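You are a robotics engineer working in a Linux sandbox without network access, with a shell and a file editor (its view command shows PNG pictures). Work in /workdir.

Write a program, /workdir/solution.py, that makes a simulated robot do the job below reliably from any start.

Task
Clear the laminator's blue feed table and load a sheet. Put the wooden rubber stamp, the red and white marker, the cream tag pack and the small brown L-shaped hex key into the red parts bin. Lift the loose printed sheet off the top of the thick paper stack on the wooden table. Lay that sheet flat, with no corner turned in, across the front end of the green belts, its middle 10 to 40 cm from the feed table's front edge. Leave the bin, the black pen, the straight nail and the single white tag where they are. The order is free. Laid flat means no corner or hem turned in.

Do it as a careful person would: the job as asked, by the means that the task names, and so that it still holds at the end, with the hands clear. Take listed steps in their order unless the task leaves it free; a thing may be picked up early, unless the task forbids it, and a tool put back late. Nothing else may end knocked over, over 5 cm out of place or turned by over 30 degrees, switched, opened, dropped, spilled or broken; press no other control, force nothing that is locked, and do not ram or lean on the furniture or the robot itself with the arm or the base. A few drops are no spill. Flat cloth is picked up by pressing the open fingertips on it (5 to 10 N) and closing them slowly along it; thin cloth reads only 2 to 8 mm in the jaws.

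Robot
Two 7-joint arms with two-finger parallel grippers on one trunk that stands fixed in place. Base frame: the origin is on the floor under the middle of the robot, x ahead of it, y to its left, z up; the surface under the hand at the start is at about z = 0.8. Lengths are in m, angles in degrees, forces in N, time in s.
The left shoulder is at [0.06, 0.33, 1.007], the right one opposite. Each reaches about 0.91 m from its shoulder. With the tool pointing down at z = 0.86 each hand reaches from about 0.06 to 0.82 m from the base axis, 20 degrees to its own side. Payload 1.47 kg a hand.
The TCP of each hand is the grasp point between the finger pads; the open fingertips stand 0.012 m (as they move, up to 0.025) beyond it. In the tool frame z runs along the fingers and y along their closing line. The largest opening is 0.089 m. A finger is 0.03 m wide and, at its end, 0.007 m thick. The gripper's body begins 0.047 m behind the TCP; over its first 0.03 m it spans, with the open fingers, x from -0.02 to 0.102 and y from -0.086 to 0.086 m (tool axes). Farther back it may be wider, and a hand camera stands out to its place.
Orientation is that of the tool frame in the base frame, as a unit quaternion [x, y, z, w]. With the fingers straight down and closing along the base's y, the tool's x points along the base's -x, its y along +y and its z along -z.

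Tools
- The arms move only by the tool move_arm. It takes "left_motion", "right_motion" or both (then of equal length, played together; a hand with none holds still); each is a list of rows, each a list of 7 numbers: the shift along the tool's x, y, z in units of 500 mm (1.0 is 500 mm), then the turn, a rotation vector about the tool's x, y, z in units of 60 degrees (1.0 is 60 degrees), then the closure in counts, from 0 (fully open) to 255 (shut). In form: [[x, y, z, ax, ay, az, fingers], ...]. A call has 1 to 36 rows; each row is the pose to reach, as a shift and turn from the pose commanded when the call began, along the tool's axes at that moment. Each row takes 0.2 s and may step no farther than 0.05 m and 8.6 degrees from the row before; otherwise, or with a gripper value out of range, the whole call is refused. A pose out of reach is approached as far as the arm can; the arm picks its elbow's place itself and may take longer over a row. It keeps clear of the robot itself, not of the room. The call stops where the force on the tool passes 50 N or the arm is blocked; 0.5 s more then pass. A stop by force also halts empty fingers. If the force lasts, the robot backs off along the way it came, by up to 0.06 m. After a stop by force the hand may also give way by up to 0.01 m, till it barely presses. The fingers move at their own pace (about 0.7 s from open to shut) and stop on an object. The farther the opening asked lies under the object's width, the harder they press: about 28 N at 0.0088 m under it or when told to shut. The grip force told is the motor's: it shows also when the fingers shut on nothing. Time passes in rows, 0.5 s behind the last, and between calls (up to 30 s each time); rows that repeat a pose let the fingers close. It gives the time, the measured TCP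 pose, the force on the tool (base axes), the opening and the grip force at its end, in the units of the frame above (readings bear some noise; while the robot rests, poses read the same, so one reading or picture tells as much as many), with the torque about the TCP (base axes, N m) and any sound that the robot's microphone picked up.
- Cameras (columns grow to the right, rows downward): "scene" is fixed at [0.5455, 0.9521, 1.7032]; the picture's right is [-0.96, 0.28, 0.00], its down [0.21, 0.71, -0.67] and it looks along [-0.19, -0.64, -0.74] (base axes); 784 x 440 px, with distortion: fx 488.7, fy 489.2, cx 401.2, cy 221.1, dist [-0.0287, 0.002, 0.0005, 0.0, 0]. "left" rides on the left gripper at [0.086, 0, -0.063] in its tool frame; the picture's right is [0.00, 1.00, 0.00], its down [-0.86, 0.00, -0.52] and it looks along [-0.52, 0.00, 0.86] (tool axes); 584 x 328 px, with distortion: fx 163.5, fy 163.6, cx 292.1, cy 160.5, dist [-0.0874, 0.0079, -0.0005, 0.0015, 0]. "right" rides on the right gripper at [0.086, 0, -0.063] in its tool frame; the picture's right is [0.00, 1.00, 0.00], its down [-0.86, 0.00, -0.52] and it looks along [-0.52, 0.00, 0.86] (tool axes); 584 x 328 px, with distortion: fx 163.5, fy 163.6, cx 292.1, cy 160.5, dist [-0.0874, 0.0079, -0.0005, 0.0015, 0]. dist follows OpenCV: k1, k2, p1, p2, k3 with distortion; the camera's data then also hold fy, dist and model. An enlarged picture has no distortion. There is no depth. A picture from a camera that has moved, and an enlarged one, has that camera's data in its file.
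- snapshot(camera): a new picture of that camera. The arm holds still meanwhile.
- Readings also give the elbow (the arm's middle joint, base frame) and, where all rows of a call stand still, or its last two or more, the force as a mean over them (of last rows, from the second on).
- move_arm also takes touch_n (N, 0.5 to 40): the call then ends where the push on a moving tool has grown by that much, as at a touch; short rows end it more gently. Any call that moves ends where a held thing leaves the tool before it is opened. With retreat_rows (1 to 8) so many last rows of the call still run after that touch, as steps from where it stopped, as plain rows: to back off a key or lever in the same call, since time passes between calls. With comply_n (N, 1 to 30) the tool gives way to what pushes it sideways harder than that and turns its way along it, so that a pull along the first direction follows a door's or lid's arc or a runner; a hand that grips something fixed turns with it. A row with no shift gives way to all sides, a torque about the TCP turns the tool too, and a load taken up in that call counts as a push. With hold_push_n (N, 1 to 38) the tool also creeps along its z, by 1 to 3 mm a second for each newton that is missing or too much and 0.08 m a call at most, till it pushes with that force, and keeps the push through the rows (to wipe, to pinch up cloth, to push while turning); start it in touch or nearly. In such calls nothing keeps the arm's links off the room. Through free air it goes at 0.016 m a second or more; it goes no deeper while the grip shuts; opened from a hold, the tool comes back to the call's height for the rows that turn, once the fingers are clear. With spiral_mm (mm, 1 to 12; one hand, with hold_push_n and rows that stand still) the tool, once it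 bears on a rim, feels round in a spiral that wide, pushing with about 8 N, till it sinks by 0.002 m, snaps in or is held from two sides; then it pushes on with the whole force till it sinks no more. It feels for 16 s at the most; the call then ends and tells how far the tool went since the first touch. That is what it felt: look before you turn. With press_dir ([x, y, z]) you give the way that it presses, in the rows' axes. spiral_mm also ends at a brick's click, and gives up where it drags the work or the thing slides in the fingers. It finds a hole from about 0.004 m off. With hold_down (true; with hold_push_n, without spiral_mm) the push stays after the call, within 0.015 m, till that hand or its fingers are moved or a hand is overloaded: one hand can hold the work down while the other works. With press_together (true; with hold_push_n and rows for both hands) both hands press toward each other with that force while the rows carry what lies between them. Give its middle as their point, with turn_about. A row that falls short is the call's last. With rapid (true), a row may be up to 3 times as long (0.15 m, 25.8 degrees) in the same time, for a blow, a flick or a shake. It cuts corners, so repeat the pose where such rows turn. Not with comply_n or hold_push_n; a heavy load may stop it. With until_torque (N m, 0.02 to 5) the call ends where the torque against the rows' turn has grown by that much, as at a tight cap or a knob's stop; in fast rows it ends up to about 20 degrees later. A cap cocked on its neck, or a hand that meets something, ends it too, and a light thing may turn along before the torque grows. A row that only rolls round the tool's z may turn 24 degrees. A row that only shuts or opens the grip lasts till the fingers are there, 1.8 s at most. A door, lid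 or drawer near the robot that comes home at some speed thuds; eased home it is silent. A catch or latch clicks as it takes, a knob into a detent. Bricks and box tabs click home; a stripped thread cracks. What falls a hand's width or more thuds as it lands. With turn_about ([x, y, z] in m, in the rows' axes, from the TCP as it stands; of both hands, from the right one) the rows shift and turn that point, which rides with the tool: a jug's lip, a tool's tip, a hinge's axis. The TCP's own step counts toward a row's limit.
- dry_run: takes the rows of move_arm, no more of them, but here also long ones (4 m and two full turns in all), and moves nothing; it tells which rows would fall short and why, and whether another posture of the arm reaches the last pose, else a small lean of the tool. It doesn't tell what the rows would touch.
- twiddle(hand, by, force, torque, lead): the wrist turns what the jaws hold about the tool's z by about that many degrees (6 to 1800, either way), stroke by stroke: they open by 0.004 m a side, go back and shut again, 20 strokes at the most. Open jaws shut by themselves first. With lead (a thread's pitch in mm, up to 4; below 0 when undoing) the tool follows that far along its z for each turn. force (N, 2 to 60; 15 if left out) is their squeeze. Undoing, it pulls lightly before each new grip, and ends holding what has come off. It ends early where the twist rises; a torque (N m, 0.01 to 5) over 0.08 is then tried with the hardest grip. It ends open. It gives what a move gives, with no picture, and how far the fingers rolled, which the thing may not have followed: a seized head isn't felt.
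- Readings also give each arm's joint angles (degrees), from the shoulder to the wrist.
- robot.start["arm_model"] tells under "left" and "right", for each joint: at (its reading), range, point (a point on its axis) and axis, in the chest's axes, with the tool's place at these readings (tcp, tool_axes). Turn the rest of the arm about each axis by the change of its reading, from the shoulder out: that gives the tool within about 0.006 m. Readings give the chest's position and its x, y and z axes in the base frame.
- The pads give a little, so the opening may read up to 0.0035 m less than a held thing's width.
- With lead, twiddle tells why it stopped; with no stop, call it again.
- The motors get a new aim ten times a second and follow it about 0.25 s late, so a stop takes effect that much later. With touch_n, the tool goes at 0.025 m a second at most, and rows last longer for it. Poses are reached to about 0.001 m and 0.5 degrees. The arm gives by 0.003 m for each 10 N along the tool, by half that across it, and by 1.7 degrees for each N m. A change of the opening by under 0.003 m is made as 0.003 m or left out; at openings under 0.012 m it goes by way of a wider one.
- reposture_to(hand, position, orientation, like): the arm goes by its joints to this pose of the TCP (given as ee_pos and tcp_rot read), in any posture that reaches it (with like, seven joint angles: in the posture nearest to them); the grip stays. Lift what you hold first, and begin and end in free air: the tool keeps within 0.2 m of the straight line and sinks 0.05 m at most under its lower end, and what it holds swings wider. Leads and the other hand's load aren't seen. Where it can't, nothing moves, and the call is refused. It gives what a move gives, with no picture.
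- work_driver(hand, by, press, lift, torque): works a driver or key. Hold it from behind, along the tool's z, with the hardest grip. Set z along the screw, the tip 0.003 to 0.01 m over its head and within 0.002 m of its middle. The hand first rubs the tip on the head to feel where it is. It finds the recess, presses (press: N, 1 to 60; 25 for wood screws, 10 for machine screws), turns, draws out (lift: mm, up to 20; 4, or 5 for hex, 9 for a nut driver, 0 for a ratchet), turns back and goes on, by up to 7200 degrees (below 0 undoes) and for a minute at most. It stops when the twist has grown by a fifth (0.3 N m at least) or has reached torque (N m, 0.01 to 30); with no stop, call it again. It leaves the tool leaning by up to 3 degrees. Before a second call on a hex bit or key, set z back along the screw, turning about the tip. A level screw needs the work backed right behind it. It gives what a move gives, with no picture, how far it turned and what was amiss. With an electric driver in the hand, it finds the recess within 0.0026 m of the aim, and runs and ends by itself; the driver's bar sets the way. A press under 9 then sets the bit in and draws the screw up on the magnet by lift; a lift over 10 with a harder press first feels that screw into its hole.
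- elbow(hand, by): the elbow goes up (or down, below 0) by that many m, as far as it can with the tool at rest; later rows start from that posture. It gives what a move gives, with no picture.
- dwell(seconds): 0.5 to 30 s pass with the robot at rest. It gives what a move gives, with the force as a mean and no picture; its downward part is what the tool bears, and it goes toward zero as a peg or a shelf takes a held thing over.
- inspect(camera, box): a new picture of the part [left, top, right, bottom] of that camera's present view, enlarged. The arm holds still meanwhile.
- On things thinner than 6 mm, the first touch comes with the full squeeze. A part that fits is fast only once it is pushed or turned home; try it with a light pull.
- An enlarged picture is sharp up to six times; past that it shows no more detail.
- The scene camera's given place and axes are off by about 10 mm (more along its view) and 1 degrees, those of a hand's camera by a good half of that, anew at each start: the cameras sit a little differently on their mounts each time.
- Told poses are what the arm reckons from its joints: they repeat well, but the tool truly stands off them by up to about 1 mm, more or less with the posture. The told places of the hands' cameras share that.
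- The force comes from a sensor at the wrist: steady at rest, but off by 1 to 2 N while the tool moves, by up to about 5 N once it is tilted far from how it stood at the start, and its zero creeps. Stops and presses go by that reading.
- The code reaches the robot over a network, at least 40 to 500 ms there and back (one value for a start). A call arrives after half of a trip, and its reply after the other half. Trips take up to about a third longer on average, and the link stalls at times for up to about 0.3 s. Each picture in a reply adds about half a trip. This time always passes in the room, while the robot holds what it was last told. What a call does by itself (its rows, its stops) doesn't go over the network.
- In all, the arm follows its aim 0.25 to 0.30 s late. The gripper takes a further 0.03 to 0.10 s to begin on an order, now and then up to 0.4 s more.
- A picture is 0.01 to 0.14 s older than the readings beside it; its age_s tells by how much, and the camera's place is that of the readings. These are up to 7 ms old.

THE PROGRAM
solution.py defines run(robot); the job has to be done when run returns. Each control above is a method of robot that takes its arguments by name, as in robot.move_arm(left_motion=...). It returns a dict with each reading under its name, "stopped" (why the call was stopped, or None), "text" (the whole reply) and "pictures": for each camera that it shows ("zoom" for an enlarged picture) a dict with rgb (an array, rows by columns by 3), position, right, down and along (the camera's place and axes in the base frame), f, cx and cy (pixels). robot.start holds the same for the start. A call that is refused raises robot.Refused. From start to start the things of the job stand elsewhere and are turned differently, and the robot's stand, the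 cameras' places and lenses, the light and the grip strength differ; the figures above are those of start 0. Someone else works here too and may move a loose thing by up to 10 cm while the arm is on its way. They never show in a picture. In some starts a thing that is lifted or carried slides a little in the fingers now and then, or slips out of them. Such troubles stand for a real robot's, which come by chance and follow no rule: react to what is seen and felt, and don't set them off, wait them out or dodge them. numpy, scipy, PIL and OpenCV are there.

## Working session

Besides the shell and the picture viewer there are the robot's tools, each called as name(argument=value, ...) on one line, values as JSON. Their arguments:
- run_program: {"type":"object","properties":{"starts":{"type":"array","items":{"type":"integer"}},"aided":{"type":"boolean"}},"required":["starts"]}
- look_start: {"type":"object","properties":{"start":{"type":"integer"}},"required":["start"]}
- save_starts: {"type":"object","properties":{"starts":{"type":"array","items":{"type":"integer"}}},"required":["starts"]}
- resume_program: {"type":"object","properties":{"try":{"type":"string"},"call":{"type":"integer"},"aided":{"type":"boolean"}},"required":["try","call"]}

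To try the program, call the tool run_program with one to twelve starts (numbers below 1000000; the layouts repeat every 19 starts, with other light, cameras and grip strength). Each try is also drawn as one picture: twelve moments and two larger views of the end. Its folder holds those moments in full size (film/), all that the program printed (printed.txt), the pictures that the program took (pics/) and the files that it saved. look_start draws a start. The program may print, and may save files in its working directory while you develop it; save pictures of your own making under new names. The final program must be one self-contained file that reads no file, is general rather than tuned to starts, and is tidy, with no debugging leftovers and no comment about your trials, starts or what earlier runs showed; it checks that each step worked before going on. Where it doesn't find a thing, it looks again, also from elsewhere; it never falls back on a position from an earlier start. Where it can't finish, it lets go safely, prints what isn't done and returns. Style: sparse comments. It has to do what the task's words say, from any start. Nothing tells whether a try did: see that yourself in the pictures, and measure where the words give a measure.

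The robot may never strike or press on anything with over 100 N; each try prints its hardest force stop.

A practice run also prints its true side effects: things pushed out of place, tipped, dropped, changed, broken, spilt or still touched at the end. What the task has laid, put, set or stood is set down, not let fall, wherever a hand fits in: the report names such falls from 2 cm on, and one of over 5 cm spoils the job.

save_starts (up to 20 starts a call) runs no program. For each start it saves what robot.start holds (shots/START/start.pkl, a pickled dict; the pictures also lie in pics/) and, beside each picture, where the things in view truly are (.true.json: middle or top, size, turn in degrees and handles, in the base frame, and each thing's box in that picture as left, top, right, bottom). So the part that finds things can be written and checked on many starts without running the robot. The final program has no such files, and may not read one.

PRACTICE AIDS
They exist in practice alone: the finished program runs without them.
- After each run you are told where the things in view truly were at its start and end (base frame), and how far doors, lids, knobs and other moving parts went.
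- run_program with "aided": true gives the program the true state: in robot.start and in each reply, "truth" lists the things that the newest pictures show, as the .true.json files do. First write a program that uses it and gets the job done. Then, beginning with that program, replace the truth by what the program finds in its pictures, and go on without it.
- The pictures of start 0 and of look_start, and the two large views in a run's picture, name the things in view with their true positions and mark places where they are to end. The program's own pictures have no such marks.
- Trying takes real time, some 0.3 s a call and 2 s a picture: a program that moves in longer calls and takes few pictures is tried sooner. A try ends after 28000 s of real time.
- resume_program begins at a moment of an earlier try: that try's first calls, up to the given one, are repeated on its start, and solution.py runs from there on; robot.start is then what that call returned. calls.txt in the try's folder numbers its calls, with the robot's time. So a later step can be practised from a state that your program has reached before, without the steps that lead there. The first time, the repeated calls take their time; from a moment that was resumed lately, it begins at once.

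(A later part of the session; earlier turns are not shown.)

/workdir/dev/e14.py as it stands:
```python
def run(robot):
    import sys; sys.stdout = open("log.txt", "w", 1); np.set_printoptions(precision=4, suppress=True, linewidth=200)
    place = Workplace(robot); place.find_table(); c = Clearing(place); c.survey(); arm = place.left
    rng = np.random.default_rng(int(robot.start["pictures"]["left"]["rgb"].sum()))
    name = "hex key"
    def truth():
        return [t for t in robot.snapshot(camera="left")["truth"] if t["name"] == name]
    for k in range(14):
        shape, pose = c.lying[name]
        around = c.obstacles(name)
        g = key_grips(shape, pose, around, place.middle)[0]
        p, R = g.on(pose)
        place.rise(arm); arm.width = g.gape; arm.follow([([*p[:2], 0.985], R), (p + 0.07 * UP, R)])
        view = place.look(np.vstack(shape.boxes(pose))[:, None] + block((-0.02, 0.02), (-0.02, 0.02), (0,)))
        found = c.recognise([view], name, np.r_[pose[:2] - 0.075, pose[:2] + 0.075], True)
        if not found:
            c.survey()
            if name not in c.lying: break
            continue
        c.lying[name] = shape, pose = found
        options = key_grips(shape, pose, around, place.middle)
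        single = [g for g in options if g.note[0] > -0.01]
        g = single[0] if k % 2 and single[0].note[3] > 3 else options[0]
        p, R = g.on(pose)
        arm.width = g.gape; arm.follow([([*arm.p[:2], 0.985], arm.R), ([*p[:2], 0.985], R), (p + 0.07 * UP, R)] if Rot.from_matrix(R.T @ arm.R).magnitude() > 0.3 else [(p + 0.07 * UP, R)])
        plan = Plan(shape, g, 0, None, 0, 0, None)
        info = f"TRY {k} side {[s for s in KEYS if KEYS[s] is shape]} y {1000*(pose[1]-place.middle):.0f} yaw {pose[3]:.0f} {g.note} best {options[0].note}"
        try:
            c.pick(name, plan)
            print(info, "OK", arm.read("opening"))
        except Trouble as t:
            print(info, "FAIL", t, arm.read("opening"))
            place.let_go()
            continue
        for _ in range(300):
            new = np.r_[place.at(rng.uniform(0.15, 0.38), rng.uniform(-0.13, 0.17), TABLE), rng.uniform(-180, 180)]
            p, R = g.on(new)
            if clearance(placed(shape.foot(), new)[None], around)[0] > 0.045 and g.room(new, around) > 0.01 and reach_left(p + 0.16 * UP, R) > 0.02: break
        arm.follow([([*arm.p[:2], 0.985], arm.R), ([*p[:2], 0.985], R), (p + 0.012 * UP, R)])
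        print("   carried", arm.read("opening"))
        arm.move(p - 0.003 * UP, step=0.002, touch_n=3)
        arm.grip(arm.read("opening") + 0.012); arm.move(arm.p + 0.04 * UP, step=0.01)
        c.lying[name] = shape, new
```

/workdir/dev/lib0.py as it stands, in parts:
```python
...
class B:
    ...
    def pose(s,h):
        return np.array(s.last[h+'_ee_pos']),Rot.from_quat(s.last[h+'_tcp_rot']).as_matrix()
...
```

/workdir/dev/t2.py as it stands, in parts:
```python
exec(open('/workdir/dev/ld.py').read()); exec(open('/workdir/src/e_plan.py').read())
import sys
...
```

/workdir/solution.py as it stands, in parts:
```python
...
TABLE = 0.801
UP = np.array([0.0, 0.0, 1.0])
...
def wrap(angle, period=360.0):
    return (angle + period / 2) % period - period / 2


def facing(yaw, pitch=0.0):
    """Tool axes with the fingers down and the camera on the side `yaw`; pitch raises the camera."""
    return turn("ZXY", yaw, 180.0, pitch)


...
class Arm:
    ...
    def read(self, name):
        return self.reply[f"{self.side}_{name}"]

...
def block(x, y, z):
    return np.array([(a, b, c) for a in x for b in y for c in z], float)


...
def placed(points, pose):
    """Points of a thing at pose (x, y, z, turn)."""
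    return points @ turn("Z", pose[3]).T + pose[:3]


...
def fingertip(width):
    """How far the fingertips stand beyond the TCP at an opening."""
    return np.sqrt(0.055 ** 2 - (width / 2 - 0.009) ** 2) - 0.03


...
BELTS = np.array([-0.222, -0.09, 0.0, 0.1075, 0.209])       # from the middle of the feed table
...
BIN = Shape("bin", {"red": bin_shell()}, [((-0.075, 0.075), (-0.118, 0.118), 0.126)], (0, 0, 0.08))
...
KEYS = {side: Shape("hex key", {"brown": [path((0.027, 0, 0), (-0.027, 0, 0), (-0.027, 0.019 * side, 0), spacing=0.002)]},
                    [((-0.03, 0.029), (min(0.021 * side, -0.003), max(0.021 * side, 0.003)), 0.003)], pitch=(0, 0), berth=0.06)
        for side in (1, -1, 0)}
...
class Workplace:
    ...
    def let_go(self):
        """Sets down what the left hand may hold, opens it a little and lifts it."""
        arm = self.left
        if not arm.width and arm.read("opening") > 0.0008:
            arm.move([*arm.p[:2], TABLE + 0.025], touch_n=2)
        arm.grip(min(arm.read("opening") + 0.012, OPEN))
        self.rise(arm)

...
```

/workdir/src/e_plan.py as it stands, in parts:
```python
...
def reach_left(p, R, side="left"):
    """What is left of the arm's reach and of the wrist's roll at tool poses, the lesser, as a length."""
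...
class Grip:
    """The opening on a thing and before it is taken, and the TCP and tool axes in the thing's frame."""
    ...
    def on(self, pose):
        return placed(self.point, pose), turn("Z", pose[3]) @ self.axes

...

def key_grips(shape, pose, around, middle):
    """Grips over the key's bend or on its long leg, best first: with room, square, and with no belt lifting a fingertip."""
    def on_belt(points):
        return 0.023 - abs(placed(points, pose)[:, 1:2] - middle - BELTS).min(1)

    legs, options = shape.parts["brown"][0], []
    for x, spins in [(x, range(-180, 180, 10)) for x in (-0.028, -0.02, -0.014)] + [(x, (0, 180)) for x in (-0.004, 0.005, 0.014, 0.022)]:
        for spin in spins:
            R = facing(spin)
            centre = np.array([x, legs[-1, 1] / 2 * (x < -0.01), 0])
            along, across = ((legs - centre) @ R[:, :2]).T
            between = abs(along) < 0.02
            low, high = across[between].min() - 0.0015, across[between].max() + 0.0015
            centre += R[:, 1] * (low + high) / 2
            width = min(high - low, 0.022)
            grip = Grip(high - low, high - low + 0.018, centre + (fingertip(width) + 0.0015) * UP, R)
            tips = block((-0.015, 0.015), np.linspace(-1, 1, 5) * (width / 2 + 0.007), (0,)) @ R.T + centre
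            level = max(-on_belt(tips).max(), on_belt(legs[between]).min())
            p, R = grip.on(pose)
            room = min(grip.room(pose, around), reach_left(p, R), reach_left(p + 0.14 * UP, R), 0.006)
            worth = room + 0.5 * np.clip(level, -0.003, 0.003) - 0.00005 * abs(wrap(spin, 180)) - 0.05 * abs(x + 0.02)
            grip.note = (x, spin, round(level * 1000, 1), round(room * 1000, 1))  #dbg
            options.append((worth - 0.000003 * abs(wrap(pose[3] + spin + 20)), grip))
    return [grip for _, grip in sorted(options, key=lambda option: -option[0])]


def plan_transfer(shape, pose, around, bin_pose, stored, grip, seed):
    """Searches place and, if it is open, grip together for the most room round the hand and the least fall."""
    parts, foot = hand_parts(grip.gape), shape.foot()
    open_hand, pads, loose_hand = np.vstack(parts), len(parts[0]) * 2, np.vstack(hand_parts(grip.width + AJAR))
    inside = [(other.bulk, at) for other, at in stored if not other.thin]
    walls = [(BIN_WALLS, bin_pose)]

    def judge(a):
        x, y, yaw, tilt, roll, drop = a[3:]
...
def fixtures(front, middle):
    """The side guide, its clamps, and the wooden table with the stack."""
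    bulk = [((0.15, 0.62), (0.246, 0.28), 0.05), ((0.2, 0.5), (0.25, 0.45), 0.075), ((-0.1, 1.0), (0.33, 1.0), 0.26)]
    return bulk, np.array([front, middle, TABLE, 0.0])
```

```bash
cd /workdir && for s in 0 1 3 4; do echo == $s; grep -E "^TRY|50 N|short|Error" runs/028_start$s/log.txt | cut -c1-190 | sed 's/stopped in row//; s/(left hand): the force on the tool passed its limit//; s/np.float[0-9]*//g'; done
```

```text
== 0
TRY 0 side [1] y 106 yaw 41 (-0.02, 0, (3.2), 6.0) best (-0.02, 0, (3.2), 6.0) OK 0.0215
TRY 1 side [1] y 153 yaw -133 (-0.004, 180, (9.0), 6.0) best (-0.014, -180, (3.3), 6.0) OK 0.0031
TRY 2 side [1] y 86 yaw 120 (-0.028, -180, (5.2), 6.0) best (-0.028, -180, (5.2), 6.0) OK 0.0215
TRY 3 side [1] y 130 yaw 55 (0.022, 0, (0.6), 6.0) best (-0.028, 0, (8.3), 6.0) OK 0.0031
TRY 4 side [1] y 4 yaw -90 (0.005, 0, (3.9), 6.0) best (0.005, 0, (3.9), 6.0) OK 0.0031
TRY 5 side [1] y -13 yaw 73 (0.014, 180, (4.1), 6.0) best (0.014, 180, (4.1), 6.0) OK 0.0031
TRY 6 side [1] y 60 yaw 144 (-0.004, 180, (10.7), 6.0) best (-0.004, 180, (10.7), 6.0) OK 0.0031
TRY 7 side [1] y 55 yaw 164 (-0.004, 180, (18.5), 6.0) best (-0.004, 180, (18.5), 6.0) OK 0.0031
   stop left  1  at 50 N (the readings [0.4882, 0.1715, 0.8281] [-0.2, 0.4, 1.2] 0.0
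TRY 8 side [1] y 47 yaw -127 (-0.02, -180, (4.4), 6.0) best (-0.02, -180, (4.4), 6.0) FAIL the hex key was missed 0.0
TRY 9 side [1] y 47 yaw -126 (-0.004, 180, (9.6), 6.0) best (-0.02, -180, (4.7), 6.0) OK 0.0031
TRY 10 side [1] y 155 yaw 90 (-0.004, 180, (5.2), 6.0) best (-0.004, 180, (5.2), 6.0) OK 0.0031
TRY 11 side [1] y 24 yaw 141 (-0.004, 180, (-10.8), 6.0) best (-0.028, -180, (4.9), 6.0) OK 0.0031
TRY 12 side [1] y 128 yaw -94 (-0.028, 0, (8.8), 6.0) best (-0.028, 0, (8.8), 6.0) OK 0.0215
TRY 13 side [1] y -26 yaw 0 (-0.004, 0, (-3.2), 6.0) best (-0.02, 0, (-3.2), 6.0) OK 0.0031
== 1
TRY 0 side [1] y 98 yaw -61 (-0.004, 0, (0.2), 6.0) best (-0.004, 0, (0.2), 6.0) OK 0.0031
TRY 1 side [1] y 2 yaw 115 (-0.004, 180, (3.5), 6.0) best (-0.004, 180, (3.5), 6.0) OK 0.0031
TRY 2 side [1] y -106 yaw -90 (-0.02, 0, (9.0), 6.0) best (-0.02, 0, (9.0), 6.0) OK 0.0216
TRY 3 side [1] y -45 yaw 15 (-0.004, 180, (8.7), (3.4)) best (-0.02, -20, (1.9), 6.0) OK 0.0031
TRY 4 side [1] y -29 yaw -180 (-0.02, -180, (-2.2), 6.0) best (-0.02, -180, (-2.2), 6.0) FAIL the hex key was missed 0.0
TRY 5 side [1] y -28 yaw -178 (-0.004, 180, (-4.1), 6.0) best (-0.02, -180, (-4.7), 6.0) FAIL the hex key was missed 0.0
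TRY 6 side [1] y -29 yaw -180 (-0.02, -180, (-2.4), 6.0) best (-0.02, -180, (-2.4), 6.0) FAIL the hex key was missed 0.0
TRY 7 side [1] y -29 yaw -176 (-0.004, 180, (-3.9), 6.0) best (-0.02, -180, (-5.0), 6.0) FAIL the hex key was missed 0.0
TRY 8 side [1] y -29 yaw -178 (-0.02, -180, (-3.4), 6.0) best (-0.02, -180, (-3.4), 6.0) FAIL the hex key was missed 0.0
TRY 9 side [1] y -29 yaw -176 (-0.004, 180, (-3.9), 6.0) best (-0.02, -180, (-5.0), 6.0) FAIL the hex key was missed 0.0
   stop left  1  at 50 N (the readings [0.5178, 0.1773, 0.8276] [-0.3, -0.2, 2.7] 0.0
TRY 10 side [1] y -30 yaw -176 (-0.02, -180, (-3.3), 6.0) best (-0.02, -180, (-3.3), 6.0) FAIL the hex key was missed 0.0
TRY 11 side [1] y -34 yaw -174 (-0.004, 180, (0.3), 6.0) best (-0.02, -180, (-1.3), 6.0) FAIL the hex key was missed 0.0
TRY 12 side [1] y -34 yaw -173 (0.022, 180, (3.0), 6.0) best (0.022, 180, (3.0), 6.0) FAIL the hex key was missed 0.0
TRY 13 side [1] y -35 yaw -172 (0.005, 180, (2.5), 6.0) best (0.005, 180, (2.5), 6.0) FAIL the hex key was missed 0.0
== 3
TRY 0 side [1] y -8 yaw -122 (-0.02, -180, (7.6), 6.0) best (-0.02, -180, (7.6), 6.0) OK 0.0215
TRY 1 side [1] y 113 yaw -81 (0.005, 0, (3.9), 6.0) best (0.005, 0, (3.9), 6.0) OK 0.0037
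TRY 2 side [1] y -3 yaw 86 (0.005, 180, (2.8), 6.0) best (0.005, 180, (2.8), 6.0) OK 0.0033
TRY 3 side [1] y 128 yaw -103 (0.022, 0, (6.7), 6.0) best (-0.028, 0, (3.3), 6.0) OK 0.0033
TRY 4 side [1] y 25 yaw -82 (-0.02, 0, (5.7), 6.0) best (-0.02, 0, (5.7), 6.0) OK 0.0215
TRY 5 side [1] y 84 yaw -0 (-0.004, 0, (-0.9), 6.0) best (-0.02, 0, (-0.9), 6.0) OK 0.0033
TRY 6 side [1] y 148 yaw -41 (-0.004, 0, (3.8), 6.0) best (-0.004, 0, (3.8), 6.0) OK 0.0033
TRY 7 side [1] y 101 yaw -137 (-0.004, 180, (6.4), 6.0) best (-0.02, -180, (10.7), 6.0) OK 0.0033
TRY 8 side [1] y 63 yaw 172 (-0.02, -180, (7.7), 6.0) best (-0.02, -180, (7.7), 6.0) OK 0.0215
TRY 9 side [1] y 79 yaw 31 (-0.004, 0, (-7.6), 6.0) best (-0.02, 0, (-15.5), 6.0) OK 0.0037
TRY 10 side [1] y -43 yaw -146 (0.005, 180, (6.2), 6.0) best (0.005, 180, (6.2), 6.0) OK 0.0033
TRY 11 side [1] y 81 yaw 74 (0.022, 180, (0.6), 6.0) best (-0.028, -180, (8.2), 6.0) OK 0.0033
TRY 12 side [1] y 108 yaw -165 (-0.02, -180, (12.2), 6.0) best (-0.02, -180, (12.2), 6.0) OK 0.0215
TRY 13 side [1] y 115 yaw 160 (-0.004, 180, (10.0), 6.0) best (-0.02, -180, (3.7), 6.0) OK 0.0033
== 4
TRY 0 side [1] y -98 yaw -98 (-0.02, 0, (3.8), 6.0) best (-0.02, 0, (3.8), 6.0) OK 0.0215
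TRY 1 side [1] y 167 yaw 43 (-0.004, 0, (5.6), 6.0) best (-0.02, 0, (2.4), 6.0) OK 0.0033
TRY 2 side [1] y -74 yaw 35 (-0.02, 0, (6.9), 6.0) best (-0.02, 0, (6.9), 6.0) OK 0.0215
TRY 3 side [1] y -59 yaw -76 (-0.004, 0, (-4.8), 6.0) best (-0.014, -10, (4.1), 6.0) OK 0.0037
TRY 4 side [1] y -54 yaw -15 (-0.004, 0, (2.0), 6.0) best (-0.004, 0, (2.0), 6.0) FAIL the hex key was missed 0.0
TRY 5 side [1] y -56 yaw -14 (-0.004, 0, (-0.3), 6.0) best (-0.014, 10, (2.4), 6.0) FAIL the hex key was missed 0.0
TRY 6 side [1] y -58 yaw -14 (-0.02, 10, (3.0), 6.0) best (-0.02, 10, (3.0), 6.0) FAIL the hex key was missed 0.0
TRY 7 side [1] y -60 yaw -10 (-0.004, 0, (-3.6), 6.0) best (-0.028, 0, (0.4), 6.0) FAIL the hex key was missed 0.0
   stop left  1  at 50 N (the readings [0.4195, 0.1151, 0.8276] [0.3, 0.5, 1.8] 0.0
TRY 8 side [1] y -60 yaw -7 (-0.028, 0, (0.1), 6.0) best (-0.028, 0, (0.1), 6.0) FAIL the hex key was missed 0.0
   stop left  1  at 50 N (the readings [0.4425, 0.1038, 0.8263] [0.2, 0.0, 0.3] 0.0067
TRY 9 side [1] y -59 yaw -2 (-0.004, 0, (-1.1), 6.0) best (-0.02, 0, (-0.6), 6.0) FAIL the hex key slipped out 0.0
TRY 10 side [1] y -63 yaw -2 (-0.02, 0, (-4.2), 6.0) best (-0.02, 0, (-4.2), 6.0) FAIL the hex key was missed 0.0
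TRY 11 side [1] y -60 yaw 1 (-0.004, 0, (-2.3), 6.0) best (-0.02, 0, (-2.7), 6.0) FAIL the hex key was missed 0.0
   stop left  1  at 50 N (the readings [0.4294, 0.1101, 0.8285] [0.3, -1.2, 3.4] 0.0189
TRY 12 side [1] y -63 yaw 2 (-0.02, 0, (-5.4), 6.0) best (-0.02, 0, (-5.4), 6.0) FAIL the hex key slipped out 0.0
TRY 13 side [1] y -59 yaw 4 (-0.004, 0, (-2.1), 6.0) best (-0.02, 0, (-3.3), 6.0) FAIL the hex key was missed 0.0
```

```bash
cd /workdir && python3 - <<'E'
e='src/e_plan.py'
s=open(e).read()
a=s.index('def key_grips'); b=s.index('def plan_transfer')
s=s[:a]+'''def key_grips(shape, pose, around, middle):
    """The best grip of each kind on the key, the best first: with room, square to a leg, and low enough to catch it."""
    def on_belt(points):
        return 0.023 - abs(placed(points, pose)[:, 1:2] - middle - BELTS).min(1)

    legs, options = shape.parts["brown"][0], []
    for spin in range(-180, 180, 15):
        R = facing(spin)
        along, across = (legs @ R[:, :2]).T
        for shift in np.arange(along.min() - 0.005, along.max() + 0.006, 0.003):
            off = abs(along - shift)
            low, high = across[off < 0.019].min(), across[off < 0.019].max()
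            touched = [legs[(off < 0.013) & (abs(across - side) < 0.002)] for side in (low, high)]
            if not min(map(len, touched)):
                continue
            centre, width = R[:, :2] @ [shift, (low + high) / 2], high - low + 0.003
            grip = Grip(width, width + 0.016, centre + (fingertip(width) + 0.0015) * UP, R)
            # A fingertip that stands on a belt passes over a leg that lies beside the belt.
            tips = block((-0.015, 0.015), np.linspace(-1, 1, 9) * (width / 2 + 0.011), (0,)) @ R.T + centre
            low_enough = max(-on_belt(tips).max(), min(on_belt(points).max() for points in touched))
            p, S = grip.on(pose)
            room = min(grip.room(pose, around), reach_left(p, S), reach_left(p + 0.14 * UP, S), 0.006)
            worth = (room + 0.4 * np.clip(low_enough, -0.004, 0.005) - 0.00006 * abs(wrap(spin, 90)) - 0.02 * width
                     - 0.05 * abs(shift - along.mean()) - 0.000003 * abs(wrap(pose[3] + spin + 20)))
            grip.note = (round(width * 1000), round(shift * 1000), spin, round(low_enough * 1000), round(room * 1000))  #dbg
            options.append((worth, (abs(wrap(spin, 180)) > 45, width > 0.015), grip))
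    best = {}
    for worth, kind, grip in sorted(options, key=lambda option: -option[0]):
        if worth > -0.002 or not best:
            best.setdefault(kind, grip)
    return list(best.values())


'''+s[b:]
open(e,'w').write(s)
s=open('dev/e14.py').read()
s=s.replace('''        single = [g for g in options if g.note[0] > -0.01]
        g = single[0] if k % 2 and single[0].note[3] > 3 else options[0]
''','''        g = options[fails % len(options)]
''').replace("    for k in range(14):","    fails = 0\n    for k in range(16):").replace("best {options[0].note}","of {len(options)}")
s=s.replace("            place.let_go()\n","            place.let_go(); fails += 1\n").replace("        for _ in range(300):","        fails = 0\n        for _ in range(300):")
s=s.replace("            p, R = g.on(new)\n","            if k % 3: new[1] = place.middle + rng.choice([-0.045, -0.045, 0.054, 0.158]) + rng.uniform(-0.018, 0.018); new[3] = rng.choice([0, 180]) + rng.normal(0, 15)\n            p, R = g.on(new)\n")
open('dev/e14.py','w').write(s)
E
cat src/[a-y]_*.py dev/e14.py > solution.py; cat > dev/t20.py <<'E'
exec(''.join(open(f'/workdir/src/{n}.py').read() for n in('a_head','c_view','d_see','d_sheet','e_plan')))
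import time
around=[(BIN.bulk,np.array([0.73,0.115,TABLE,0])),fixtures(0.19,0.115)]
for y,yaw in ((-29,-180),(-35,-172),(-54,-15),(-60,0),(47,-127),(106,41),(-45,0),(225,10),(220,100)):
    t=time.time(); o=key_grips(KEYS[1],np.array([0.45,0.115+y/1000,TABLE,yaw]),around,0.115); print(y,yaw,[g.note for g in o],round(time.time()-t,2))
E
python3 dev/t20.py
```

```text
-29 -180 [(57, 13, 90, 4, 6), (3, -21, -90, 2, 6), (3, 7, -180, -6, 6), (22, 16, -180, -7, 6)] 0.15
-35 -172 [(57, 10, 90, 2, 6), (3, -32, -180, 2, 6), (3, -21, -90, -2, 6), (22, 16, -180, -5, 6)] 0.17
-54 -15 [(55, -6, -75, 4, 6), (3, -5, 0, -2, 6), (22, -14, 0, -7, 6), (3, -21, -90, -6, 6)] 0.18
-60 0 [(57, 13, 90, 5, 6), (3, -21, -90, 1, 6), (3, -5, 0, -5, 6), (22, -14, 0, -5, 6)] 0.18
47 -127 [(3, 7, -180, 10, 6), (3, 22, 90, 10, 6), (22, 16, -180, 5, 6), (57, 4, 90, -16, 6)] 0.17
106 41 [(3, -5, 0, 23, 6), (22, -14, 0, 18, 6), (3, -21, -90, 18, 6), (57, -3, -90, 8, 6)] 0.17
-45 0 [(3, -5, 0, 10, 6), (57, 0, -90, 7, 6), (3, -21, -90, -3, 6), (22, -14, 0, -10, 6)] 0.15
225 10 [(60, 5, -105, 0, 3)] 0.13
220 100 [(3, 7, -180, 23, 6), (22, 16, -180, 4, 6), (13, -29, -60, 5, 6)] 0.13
```

run_program(starts=[0,1,14,4], aided=true)

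```text
start 0: the program ran to its end; ended at 505 s after 252 calls; force stops 0; side effects: none; picture: runs/029_start0/film.png
truly, at the start (base frame, m): rubber stamp middle [0.51, -0.108, 0.84], turned -102.0 degrees; parts bin middle [0.73, 0.11, 0.864], turned 0.0 degrees; hex key middle [0.545, 0.225, 0.803], turned 74.0 degrees; outsize tag pack middle [0.335, -0.037, 0.819], turned -83.0 degrees; marker pen middle [0.44, -0.02, 0.809], turned 0.0 degrees; printed sheet middle [0.395, 0.711, 1.048], its own corners [[0.2, 0.905, 1.048], [0.291, 0.457, 1.048], [0.59, 0.518, 1.048], [0.499, 0.966, 1.048]], 100% lying open; feed belts top [0.44, 0.115, 0.802], turned -90.0 degrees
truly, at the end (base frame, m): rubber stamp middle [0.51, -0.108, 0.84], turned -102.0 degrees; parts bin middle [0.73, 0.11, 0.864], turned 0.0 degrees; hex key middle [0.393, 0.079, 0.802], turned -152.0 degrees; outsize tag pack middle [0.335, -0.037, 0.819], turned -83.0 degrees; marker pen middle [0.44, -0.02, 0.809], turned 0.0 degrees; printed sheet middle [0.395, 0.711, 1.048], its own corners [[0.2, 0.905, 1.048], [0.291, 0.457, 1.048], [0.59, 0.518, 1.048], [0.499, 0.966, 1.048]], 100% lying open; feed belts top [0.44, 0.115, 0.802], turned -90.0 degrees; front belt roller middle [0.254, 0.116, 0.774], turned to 0.0 degrees (shut 0.0, open 360.0); pen cap middle [0.551, 0.393, 0.805], turned -89.0 degrees; blank tag middle [0.486, 0.411, 0.8], its own corners [[0.434, 0.421, 0.8], [0.443, 0.38, 0.8], [0.539, 0.401, 0.8], [0.53, 0.442, 0.8]], 100% lying open; side guide middle [0.575, 0.397, 0.823], slid to 0.0 (shut 0.0, open 0.03); pen middle [0.599, 0.393, 0.804], turned -89.0 degrees
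truly, parts that move: front belt roller turns from 0 (shut) to 360 (open) degrees: 0 at the start, 0 to 0 on the way, 0 at the end; side guide slides from 0 (shut) to 30 (open) mm: 0 at the start, 0 to 0 on the way, 0 at the end; guide clamp screw turns from 0 (shut) to 180 (open) degrees: 0 at the start, 0 to 0 on the way, 0 at the end; knee stop slides from 0 (shut) to 8 (open) mm: 0 at the start, 0 to 0 on the way, 0 at the end; conveyor belts slides from 0 (shut) to 500000 (open) mm: 0.1 at the start, 0.1 to 0.1 on the way, 0.1 at the end

start 1: the program ran to its end; ended at 505 s after 244 calls; force stops 0; side effects: none; picture: runs/029_start1/film.png
truly, at the start (base frame, m): rubber stamp middle [0.5, 0.326, 0.84], turned -81.0 degrees; parts bin middle [0.73, 0.21, 0.864], turned 0.0 degrees; hex key middle [0.587, 0.32, 0.803], turned -29.0 degrees; outsize tag pack middle [0.322, 0.209, 0.819], turned -11.0 degrees; marker pen middle [0.468, 0.05, 0.809], turned 161.0 degrees; printed sheet middle [0.395, 0.811, 1.048], its own corners [[0.2, 1.005, 1.048], [0.291, 0.557, 1.048], [0.59, 0.618, 1.048], [0.499, 1.066, 1.048]], 100% lying open; feed belts top [0.44, 0.215, 0.802], turned -90.0 degrees
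truly, at the end (base frame, m): rubber stamp middle [0.5, 0.326, 0.84], turned -81.0 degrees; parts bin middle [0.73, 0.21, 0.864], turned 0.0 degrees; hex key middle [0.525, 0.175, 0.802], turned 25.0 degrees; outsize tag pack middle [0.322, 0.209, 0.819], turned -11.0 degrees; marker pen middle [0.468, 0.05, 0.809], turned 161.0 degrees; printed sheet middle [0.395, 0.811, 1.048], its own corners [[0.2, 1.005, 1.048], [0.291, 0.557, 1.048], [0.59, 0.618, 1.048], [0.499, 1.066, 1.048]], 100% lying open; feed belts top [0.44, 0.215, 0.802], turned -90.0 degrees; front belt roller middle [0.254, 0.216, 0.774], turned to 0.0 degrees (shut 0.0, open 360.0); side guide middle [0.576, 0.497, 0.823], slid to 0.0 (shut 0.0, open 0.03); pen cap middle [0.551, 0.493, 0.805], turned -89.0 degrees; pen middle [0.599, 0.493, 0.804], turned -89.0 degrees; blank tag middle [0.487, 0.511, 0.8], its own corners [[0.434, 0.521, 0.8], [0.443, 0.48, 0.8], [0.539, 0.501, 0.8], [0.53, 0.542, 0.8]], 100% lying open; nail middle [0.592, 0.53, 0.801], turned -32.0 degrees; guide clamp screw middle [0.5, 0.588, 0.859], turned to 0.0 degrees (shut 0.0, open 180.0)
truly, parts that move: front belt roller turns from 0 (shut) to 360 (open) degrees: 0 at the start, 0 to 0 on the way, 0 at the end; side guide slides from 0 (shut) to 30 (open) mm: 0 at the start, 0 to 0 on the way, 0 at the end; guide clamp screw turns from 0 (shut) to 180 (open) degrees: 0 at the start, 0 to 0 on the way, 0 at the end; conveyor belts slides from 0 (shut) to 500000 (open) mm: 0 at the start, -0.2 to 0 on the way, -0.2 at the end

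start 14: the program ran to its end; ended at 516 s after 217 calls; force stops 0; side effects: hex key was dropped, not set down; hex key was let fall 12 cm into its place; picture: runs/029_start14/film.png
truly, at the start (base frame, m): rubber stamp middle [0.492, 0.156, 0.84], turned 6.0 degrees; parts bin middle [0.73, 0.16, 0.864], turned 0.0 degrees; hex key middle [0.444, 0.373, 0.803], turned -96.0 degrees; outsize tag pack middle [0.394, 0.22, 0.819], turned 22.0 degrees; marker pen middle [0.548, 0.03, 0.809], turned 1.0 degrees; printed sheet middle [0.395, 0.761, 1.048], its own corners [[0.2, 0.955, 1.048], [0.291, 0.507, 1.048], [0.59, 0.568, 1.048], [0.499, 1.016, 1.048]], 100% lying open; feed belts top [0.44, 0.165, 0.802], turned -90.0 degrees
truly, at the end (base frame, m): rubber stamp middle [0.492, 0.156, 0.84], turned 6.0 degrees; parts bin middle [0.73, 0.16, 0.864], turned 0.0 degrees; hex key middle [0.372, 0.226, 0.839], turned -141.0 degrees; outsize tag pack middle [0.394, 0.22, 0.819], turned 22.0 degrees; marker pen middle [0.548, 0.03, 0.809], turned 1.0 degrees; printed sheet middle [0.395, 0.761, 1.048], its own corners [[0.2, 0.955, 1.048], [0.291, 0.507, 1.048], [0.59, 0.568, 1.048], [0.499, 1.016, 1.048]], 100% lying open; feed belts top [0.44, 0.165, 0.802], turned -90.0 degrees; side guide middle [0.575, 0.447, 0.823], slid to 0.0 (shut 0.0, open 0.03); pen middle [0.599, 0.443, 0.804], turned -89.0 degrees; pen cap middle [0.551, 0.443, 0.805], turned -89.0 degrees; nail middle [0.592, 0.481, 0.801], turned -32.0 degrees; guide clamp screw middle [0.5, 0.538, 0.859], turned to 0.0 degrees (shut 0.0, open 180.0); blank tag middle [0.486, 0.461, 0.8], its own corners [[0.434, 0.471, 0.8], [0.443, 0.43, 0.8], [0.539, 0.451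, 0.8], [0.53, 0.492, 0.8]], 100% lying open
truly, parts that move: front belt roller turns from 0 (shut) to 360 (open) degrees: 0 at the start, 0 to 0 on the way, 0 at the end; side guide slides from 0 (shut) to 30 (open) mm: 0 at the start, 0 to 0 on the way, 0 at the end; guide clamp screw turns from 0 (shut) to 180 (open) degrees: 0 at the start, 0 to 0 on the way, 0 at the end; conveyor belts slides from 0 (shut) to 500000 (open) mm: 0.1 at the start, 0.1 to 0.2 on the way, 0.2 at the end

start 4: the program ran to its end; ended at 499 s after 258 calls; force stops 0; side effects: hex key was let fall 5 cm into its place; picture: runs/029_start4/film.png
truly, at the start (base frame, m): rubber stamp middle [0.563, 0.269, 0.84], turned -76.0 degrees; parts bin middle [0.73, 0.16, 0.864], turned 0.0 degrees; hex key middle [0.417, 0.071, 0.803], turned -66.0 degrees; outsize tag pack middle [0.524, 0.213, 0.819], turned -26.0 degrees; marker pen middle [0.396, -0.002, 0.809], turned -171.0 degrees; printed sheet middle [0.395, 0.761, 1.048], its own corners [[0.2, 0.955, 1.048], [0.291, 0.507, 1.048], [0.59, 0.568, 1.048], [0.499, 1.016, 1.048]], 100% lying open; feed belts top [0.44, 0.165, 0.802], turned -90.0 degrees
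truly, at the end (base frame, m): rubber stamp middle [0.563, 0.269, 0.84], turned -76.0 degrees; parts bin middle [0.73, 0.16, 0.864], turned 0.0 degrees; hex key middle [0.37, 0.145, 0.803], turned -180.0 degrees; outsize tag pack middle [0.524, 0.213, 0.819], turned -26.0 degrees; marker pen middle [0.396, -0.002, 0.809], turned -171.0 degrees; printed sheet middle [0.395, 0.761, 1.048], its own corners [[0.2, 0.955, 1.048], [0.291, 0.507, 1.048], [0.59, 0.568, 1.048], [0.499, 1.016, 1.048]], 100% lying open; feed belts top [0.44, 0.165, 0.802], turned -90.0 degrees; front belt roller middle [0.254, 0.166, 0.774], turned to 0.0 degrees (shut 0.0, open 360.0); blank tag middle [0.487, 0.461, 0.8], its own corners [[0.434, 0.471, 0.8], [0.443, 0.43, 0.8], [0.539, 0.451, 0.8], [0.53, 0.492, 0.8]], 100% lying open; pen cap middle [0.551, 0.443, 0.805], turned -89.0 degrees; side guide middle [0.576, 0.447, 0.823], slid to 0.0 (shut 0.0, open 0.03); pen middle [0.599, 0.443, 0.804], turned -89.0 degrees
truly, parts that move: front belt roller turns from 0 (shut) to 360 (open) degrees: 0 at the start, 0 to 0 on the way, 0 at the end; side guide slides from 0 (shut) to 30 (open) mm: 0 at the start, 0 to 0 on the way, 0 at the end; guide clamp screw turns from 0 (shut) to 180 (open) degrees: 0 at the start, 0 to 0 on the way, 0 at the end
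```

```bash
cd /workdir && for s in 0 1 14 4; do echo == $s; grep -E "^TRY|50 N|short|Error|carried 0.0$|left the tool" runs/029_start$s/log.txt | cut -c1-150 | sed 's/stopped in row//; s/(left hand): the force on the tool passed its limit//; s/np.float[0-9]*//g; s/side //'; done
```

```text
== 0
TRY 0 [1] y 106 yaw 41 (3, -5, 0, 22, 6) of 4 OK 0.0031
TRY 1 [1] y 154 yaw -134 (3, 7, -180, 8, 6) of 4 OK 0.0031
TRY 2 [1] y -43 yaw -174 (3, 7, -180, 5, 6) of 4 OK 0.0031
TRY 3 [1] y 69 yaw -168 (3, 22, 90, 13, 6) of 4 OK 0.0031
TRY 4 [1] y 26 yaw 136 (3, 7, -180, 10, 6) of 4 OK 0.0031
TRY 5 [1] y 149 yaw 170 (3, -5, -180, 5, 6) of 4 OK 0.0035
TRY 6 [1] y 35 yaw -165 (3, 7, -180, -2, 6) of 4 FAIL the hex key was missed 0.0
TRY 7 [1] y 34 yaw -163 (3, 22, 90, -1, 6) of 4 OK 0.0031
TRY 8 [1] y 69 yaw -23 (3, -21, -90, 13, 6) of 4 OK 0.0031
TRY 9 [1] y -43 yaw 12 (3, -5, 0, 6, 6) of 4 OK 0.0031
TRY 10 [1] y 129 yaw -49 (3, -5, 0, 7, 6) of 4 OK 0.0031
TRY 11 [1] y 160 yaw -15 (3, -5, 0, 9, 6) of 4 OK 0.0035
TRY 12 [1] y -33 yaw 16 (3, -21, -90, 1, 6) of 4 OK 0.0031
TRY 13 [1] y 146 yaw 109 (3, 7, -180, 3, 6) of 4 OK 0.0031
TRY 14 [1] y 157 yaw -175 (3, 7, -180, 14, 6) of 4 OK 0.0031
TRY 15 [1] y -28 yaw 176 (3, -21, -90, 0, 6) of 4 FAIL the hex key was missed 0.0
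== 1
TRY 0 [1] y 99 yaw -61 (3, -5, 0, 23, 6) of 4 OK 0.0031
TRY 1 [1] y 1 yaw 114 (3, 7, -180, 22, 6) of 4 OK 0.0031
TRY 2 [1] y -61 yaw -182 (3, 22, 90, 14, 6) of 4 OK 0.0031
TRY 3 [1] y -39 yaw 141 (3, 7, -180, 1, 6) of 4 OK 0.0036
TRY 4 [1] y -96 yaw -88 (3, -5, 0, 23, 6) of 4 OK 0.0031
TRY 5 [1] y -40 yaw 13 (3, -5, 0, 2, 6) of 4 FAIL the hex key was missed 0.0
   stop left  4 (left hand): the held thing left the tool; the commanded pose is now the  [0.5042, 0.1702, 0.8201] [0.3, -0.2, 0.2] 0.06
TRY 6 [1] y -40 yaw 13 (60, 5, -105, 5, 6) of 4 OK 0.0577
TRY 7 [1] y -80 yaw -7 (3, -5, 0, 14, 6) of 4 OK 0.0031
TRY 8 [1] y 166 yaw -16 (3, 4, 0, 5, 6) of 4 OK 0.0036
TRY 9 [1] y -46 yaw -8 (3, -5, 0, 7, 6) of 4 OK 0.0036
TRY 10 [1] y -17 yaw 52 (3, -5, 0, 12, 6) of 4 OK 0.0031
TRY 11 [1] y -32 yaw -6 (3, -21, -90, 13, 6) of 4 OK 0.0031
TRY 12 [1] y -55 yaw -18 (3, -5, 0, -3, 6) of 4 FAIL the hex key was missed 0.0
TRY 13 [1] y -58 yaw -13 (22, -14, 0, -3, 6) of 4 FAIL the hex key was missed 0.0
TRY 14 [1] y -55 yaw -7 (22, -14, 0, -3, 6) of 4 FAIL the hex key was missed 0.0
TRY 15 [1] y -48 yaw -2 (3, -21, -90, -5, 6) of 4 FAIL the hex key was missed 0.0
== 14
TRY 0 [1] y 209 yaw -128 (3, -17, -180, 19, 6) of 3 OK 0.0031
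TRY 1 [1] y -128 yaw -96 (3, 7, -180, 5, 6) of 4 OK 0.0031
TRY 2 [1] y 144 yaw -156 (3, 7, -180, -1, 6) of 4 FAIL the hex key was missed 0.0
TRY 3 [1] y 141 yaw -159 (3, 22, 90, -2, 6) of 4 FAIL the hex key was missed 0.0
   stop left  1 (left hand): the held thing left the tool; the commanded pose is now the  [0.5461, 0.3006, 0.8219] [-0.3, 0.3, 0.1] 0.06
TRY 4 [1] y 141 yaw -160 (57, 7, 90, -2, 6) of 4 FAIL the hex key was missed 0.0
TRY 5 [1] y 144 yaw -162 (3, 22, 90, -4, 6) of 4 FAIL the hex key was missed 0.0
TRY 6 [1] y 144 yaw -161 (3, 7, -180, -1, 6) of 4 FAIL the hex key was missed 0.0
TRY 7 [1] y 142 yaw -162 (3, 22, 90, -2, 6) of 4 FAIL the hex key was missed 0.0
TRY 8 [1] y 143 yaw -163 (3, 22, 90, -2, 6) of 4 FAIL the hex key was missed 0.0
TRY 9 [1] y 143 yaw -163 (22, 16, -180, -14, 6) of 4 FAIL the hex key was missed 0.0
TRY 10 [1] y 144 yaw -161 (3, 7, -180, -1, 6) of 4 FAIL the hex key was missed 0.0
TRY 11 [1] y 144 yaw -162 (60, -6, 75, 2, 6) of 4 OK 0.0581
TRY 12 [1] y 171 yaw 175 (3, 7, -180, 2, 6) of 4 OK 0.0031
TRY 13 [1] y -109 yaw -167 (3, 7, -180, 8, 6) of 4 OK 0.0031
   stop left  8 (left hand): the held thing left the tool; the commanded pose is now the  [0.3677, 0.2992, 0.9857] [-0.4, 0.1, -0.4] 0.0
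   carried 0.0
== 4
TRY 0 [1] y -98 yaw -97 (3, 7, -180, 23, 6) of 4 OK 0.0033
   stop left  19 (left hand): the held thing left the tool; the commanded pose is now the [0.4401, 0.1554, 0.8388] [0.2, 0.2, 0.1] 0.0
   carried 0.0
TRY 1 [1] y -8 yaw 164 (3, 7, -180, 16, 6) of 4 OK 0.0033
TRY 2 [1] y -36 yaw 160 (3, 7, -180, -1, 6) of 4 OK 0.0033
   stop left  12 (left hand): the held thing left the tool; the commanded pose is now the [0.3552, 0.3139, 0.8407] [-0.1, 0.1, 0.6] 0.0
   carried 0.0
TRY 3 [-1] y 139 yaw -172 (3, -21, 90, 6, 6) of 4 OK 0.0033
TRY 4 [-1] y -69 yaw -65 (3, -5, 0, 9, 6) of 4 OK 0.0033
TRY 5 [-1] y 143 yaw 5 (3, 22, -90, 8, 6) of 4 OK 0.0033
TRY 6 [-1] y -49 yaw 14 (3, 13, 0, 5, 6) of 4 OK 0.0037
TRY 7 [-1] y -128 yaw 54 (22, -14, 0, 7, 6) of 4 OK 0.0215
TRY 8 [-1] y -49 yaw -2 (3, -5, 0, 5, 6) of 4 OK 0.0037
TRY 9 [-1] y -53 yaw 3 (3, 22, -90, 7, 6) of 4 OK 0.0033
TRY 10 [-1] y -53 yaw -11 (3, -5, 0, 0, 6) of 4 OK 0.0033
TRY 11 [-1] y 160 yaw -15 (3, -5, 0, 8, 6) of 4 OK 0.0033
TRY 12 [-1] y -53 yaw 15 (3, 22, -90, 11, 6) of 4 OK 0.0033
TRY 13 [-1] y -22 yaw -63 (3, -5, 0, 16, 6) of 4 OK 0.0033
TRY 14 [-1] y -52 yaw -143 (3, -21, 90, 3, 6) of 4 OK 0.0037
   stop left  5 (left hand): the held thing left the tool; the commanded pose is now the  [0.3702, 0.1187, 0.9466] [0.8, 0.0, 1.1] 0.0
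TRY 15 [-1] y -46 yaw -183 (3, 7, -180, 7, 6) of 4 FAIL the hex key slipped out 0.0
```

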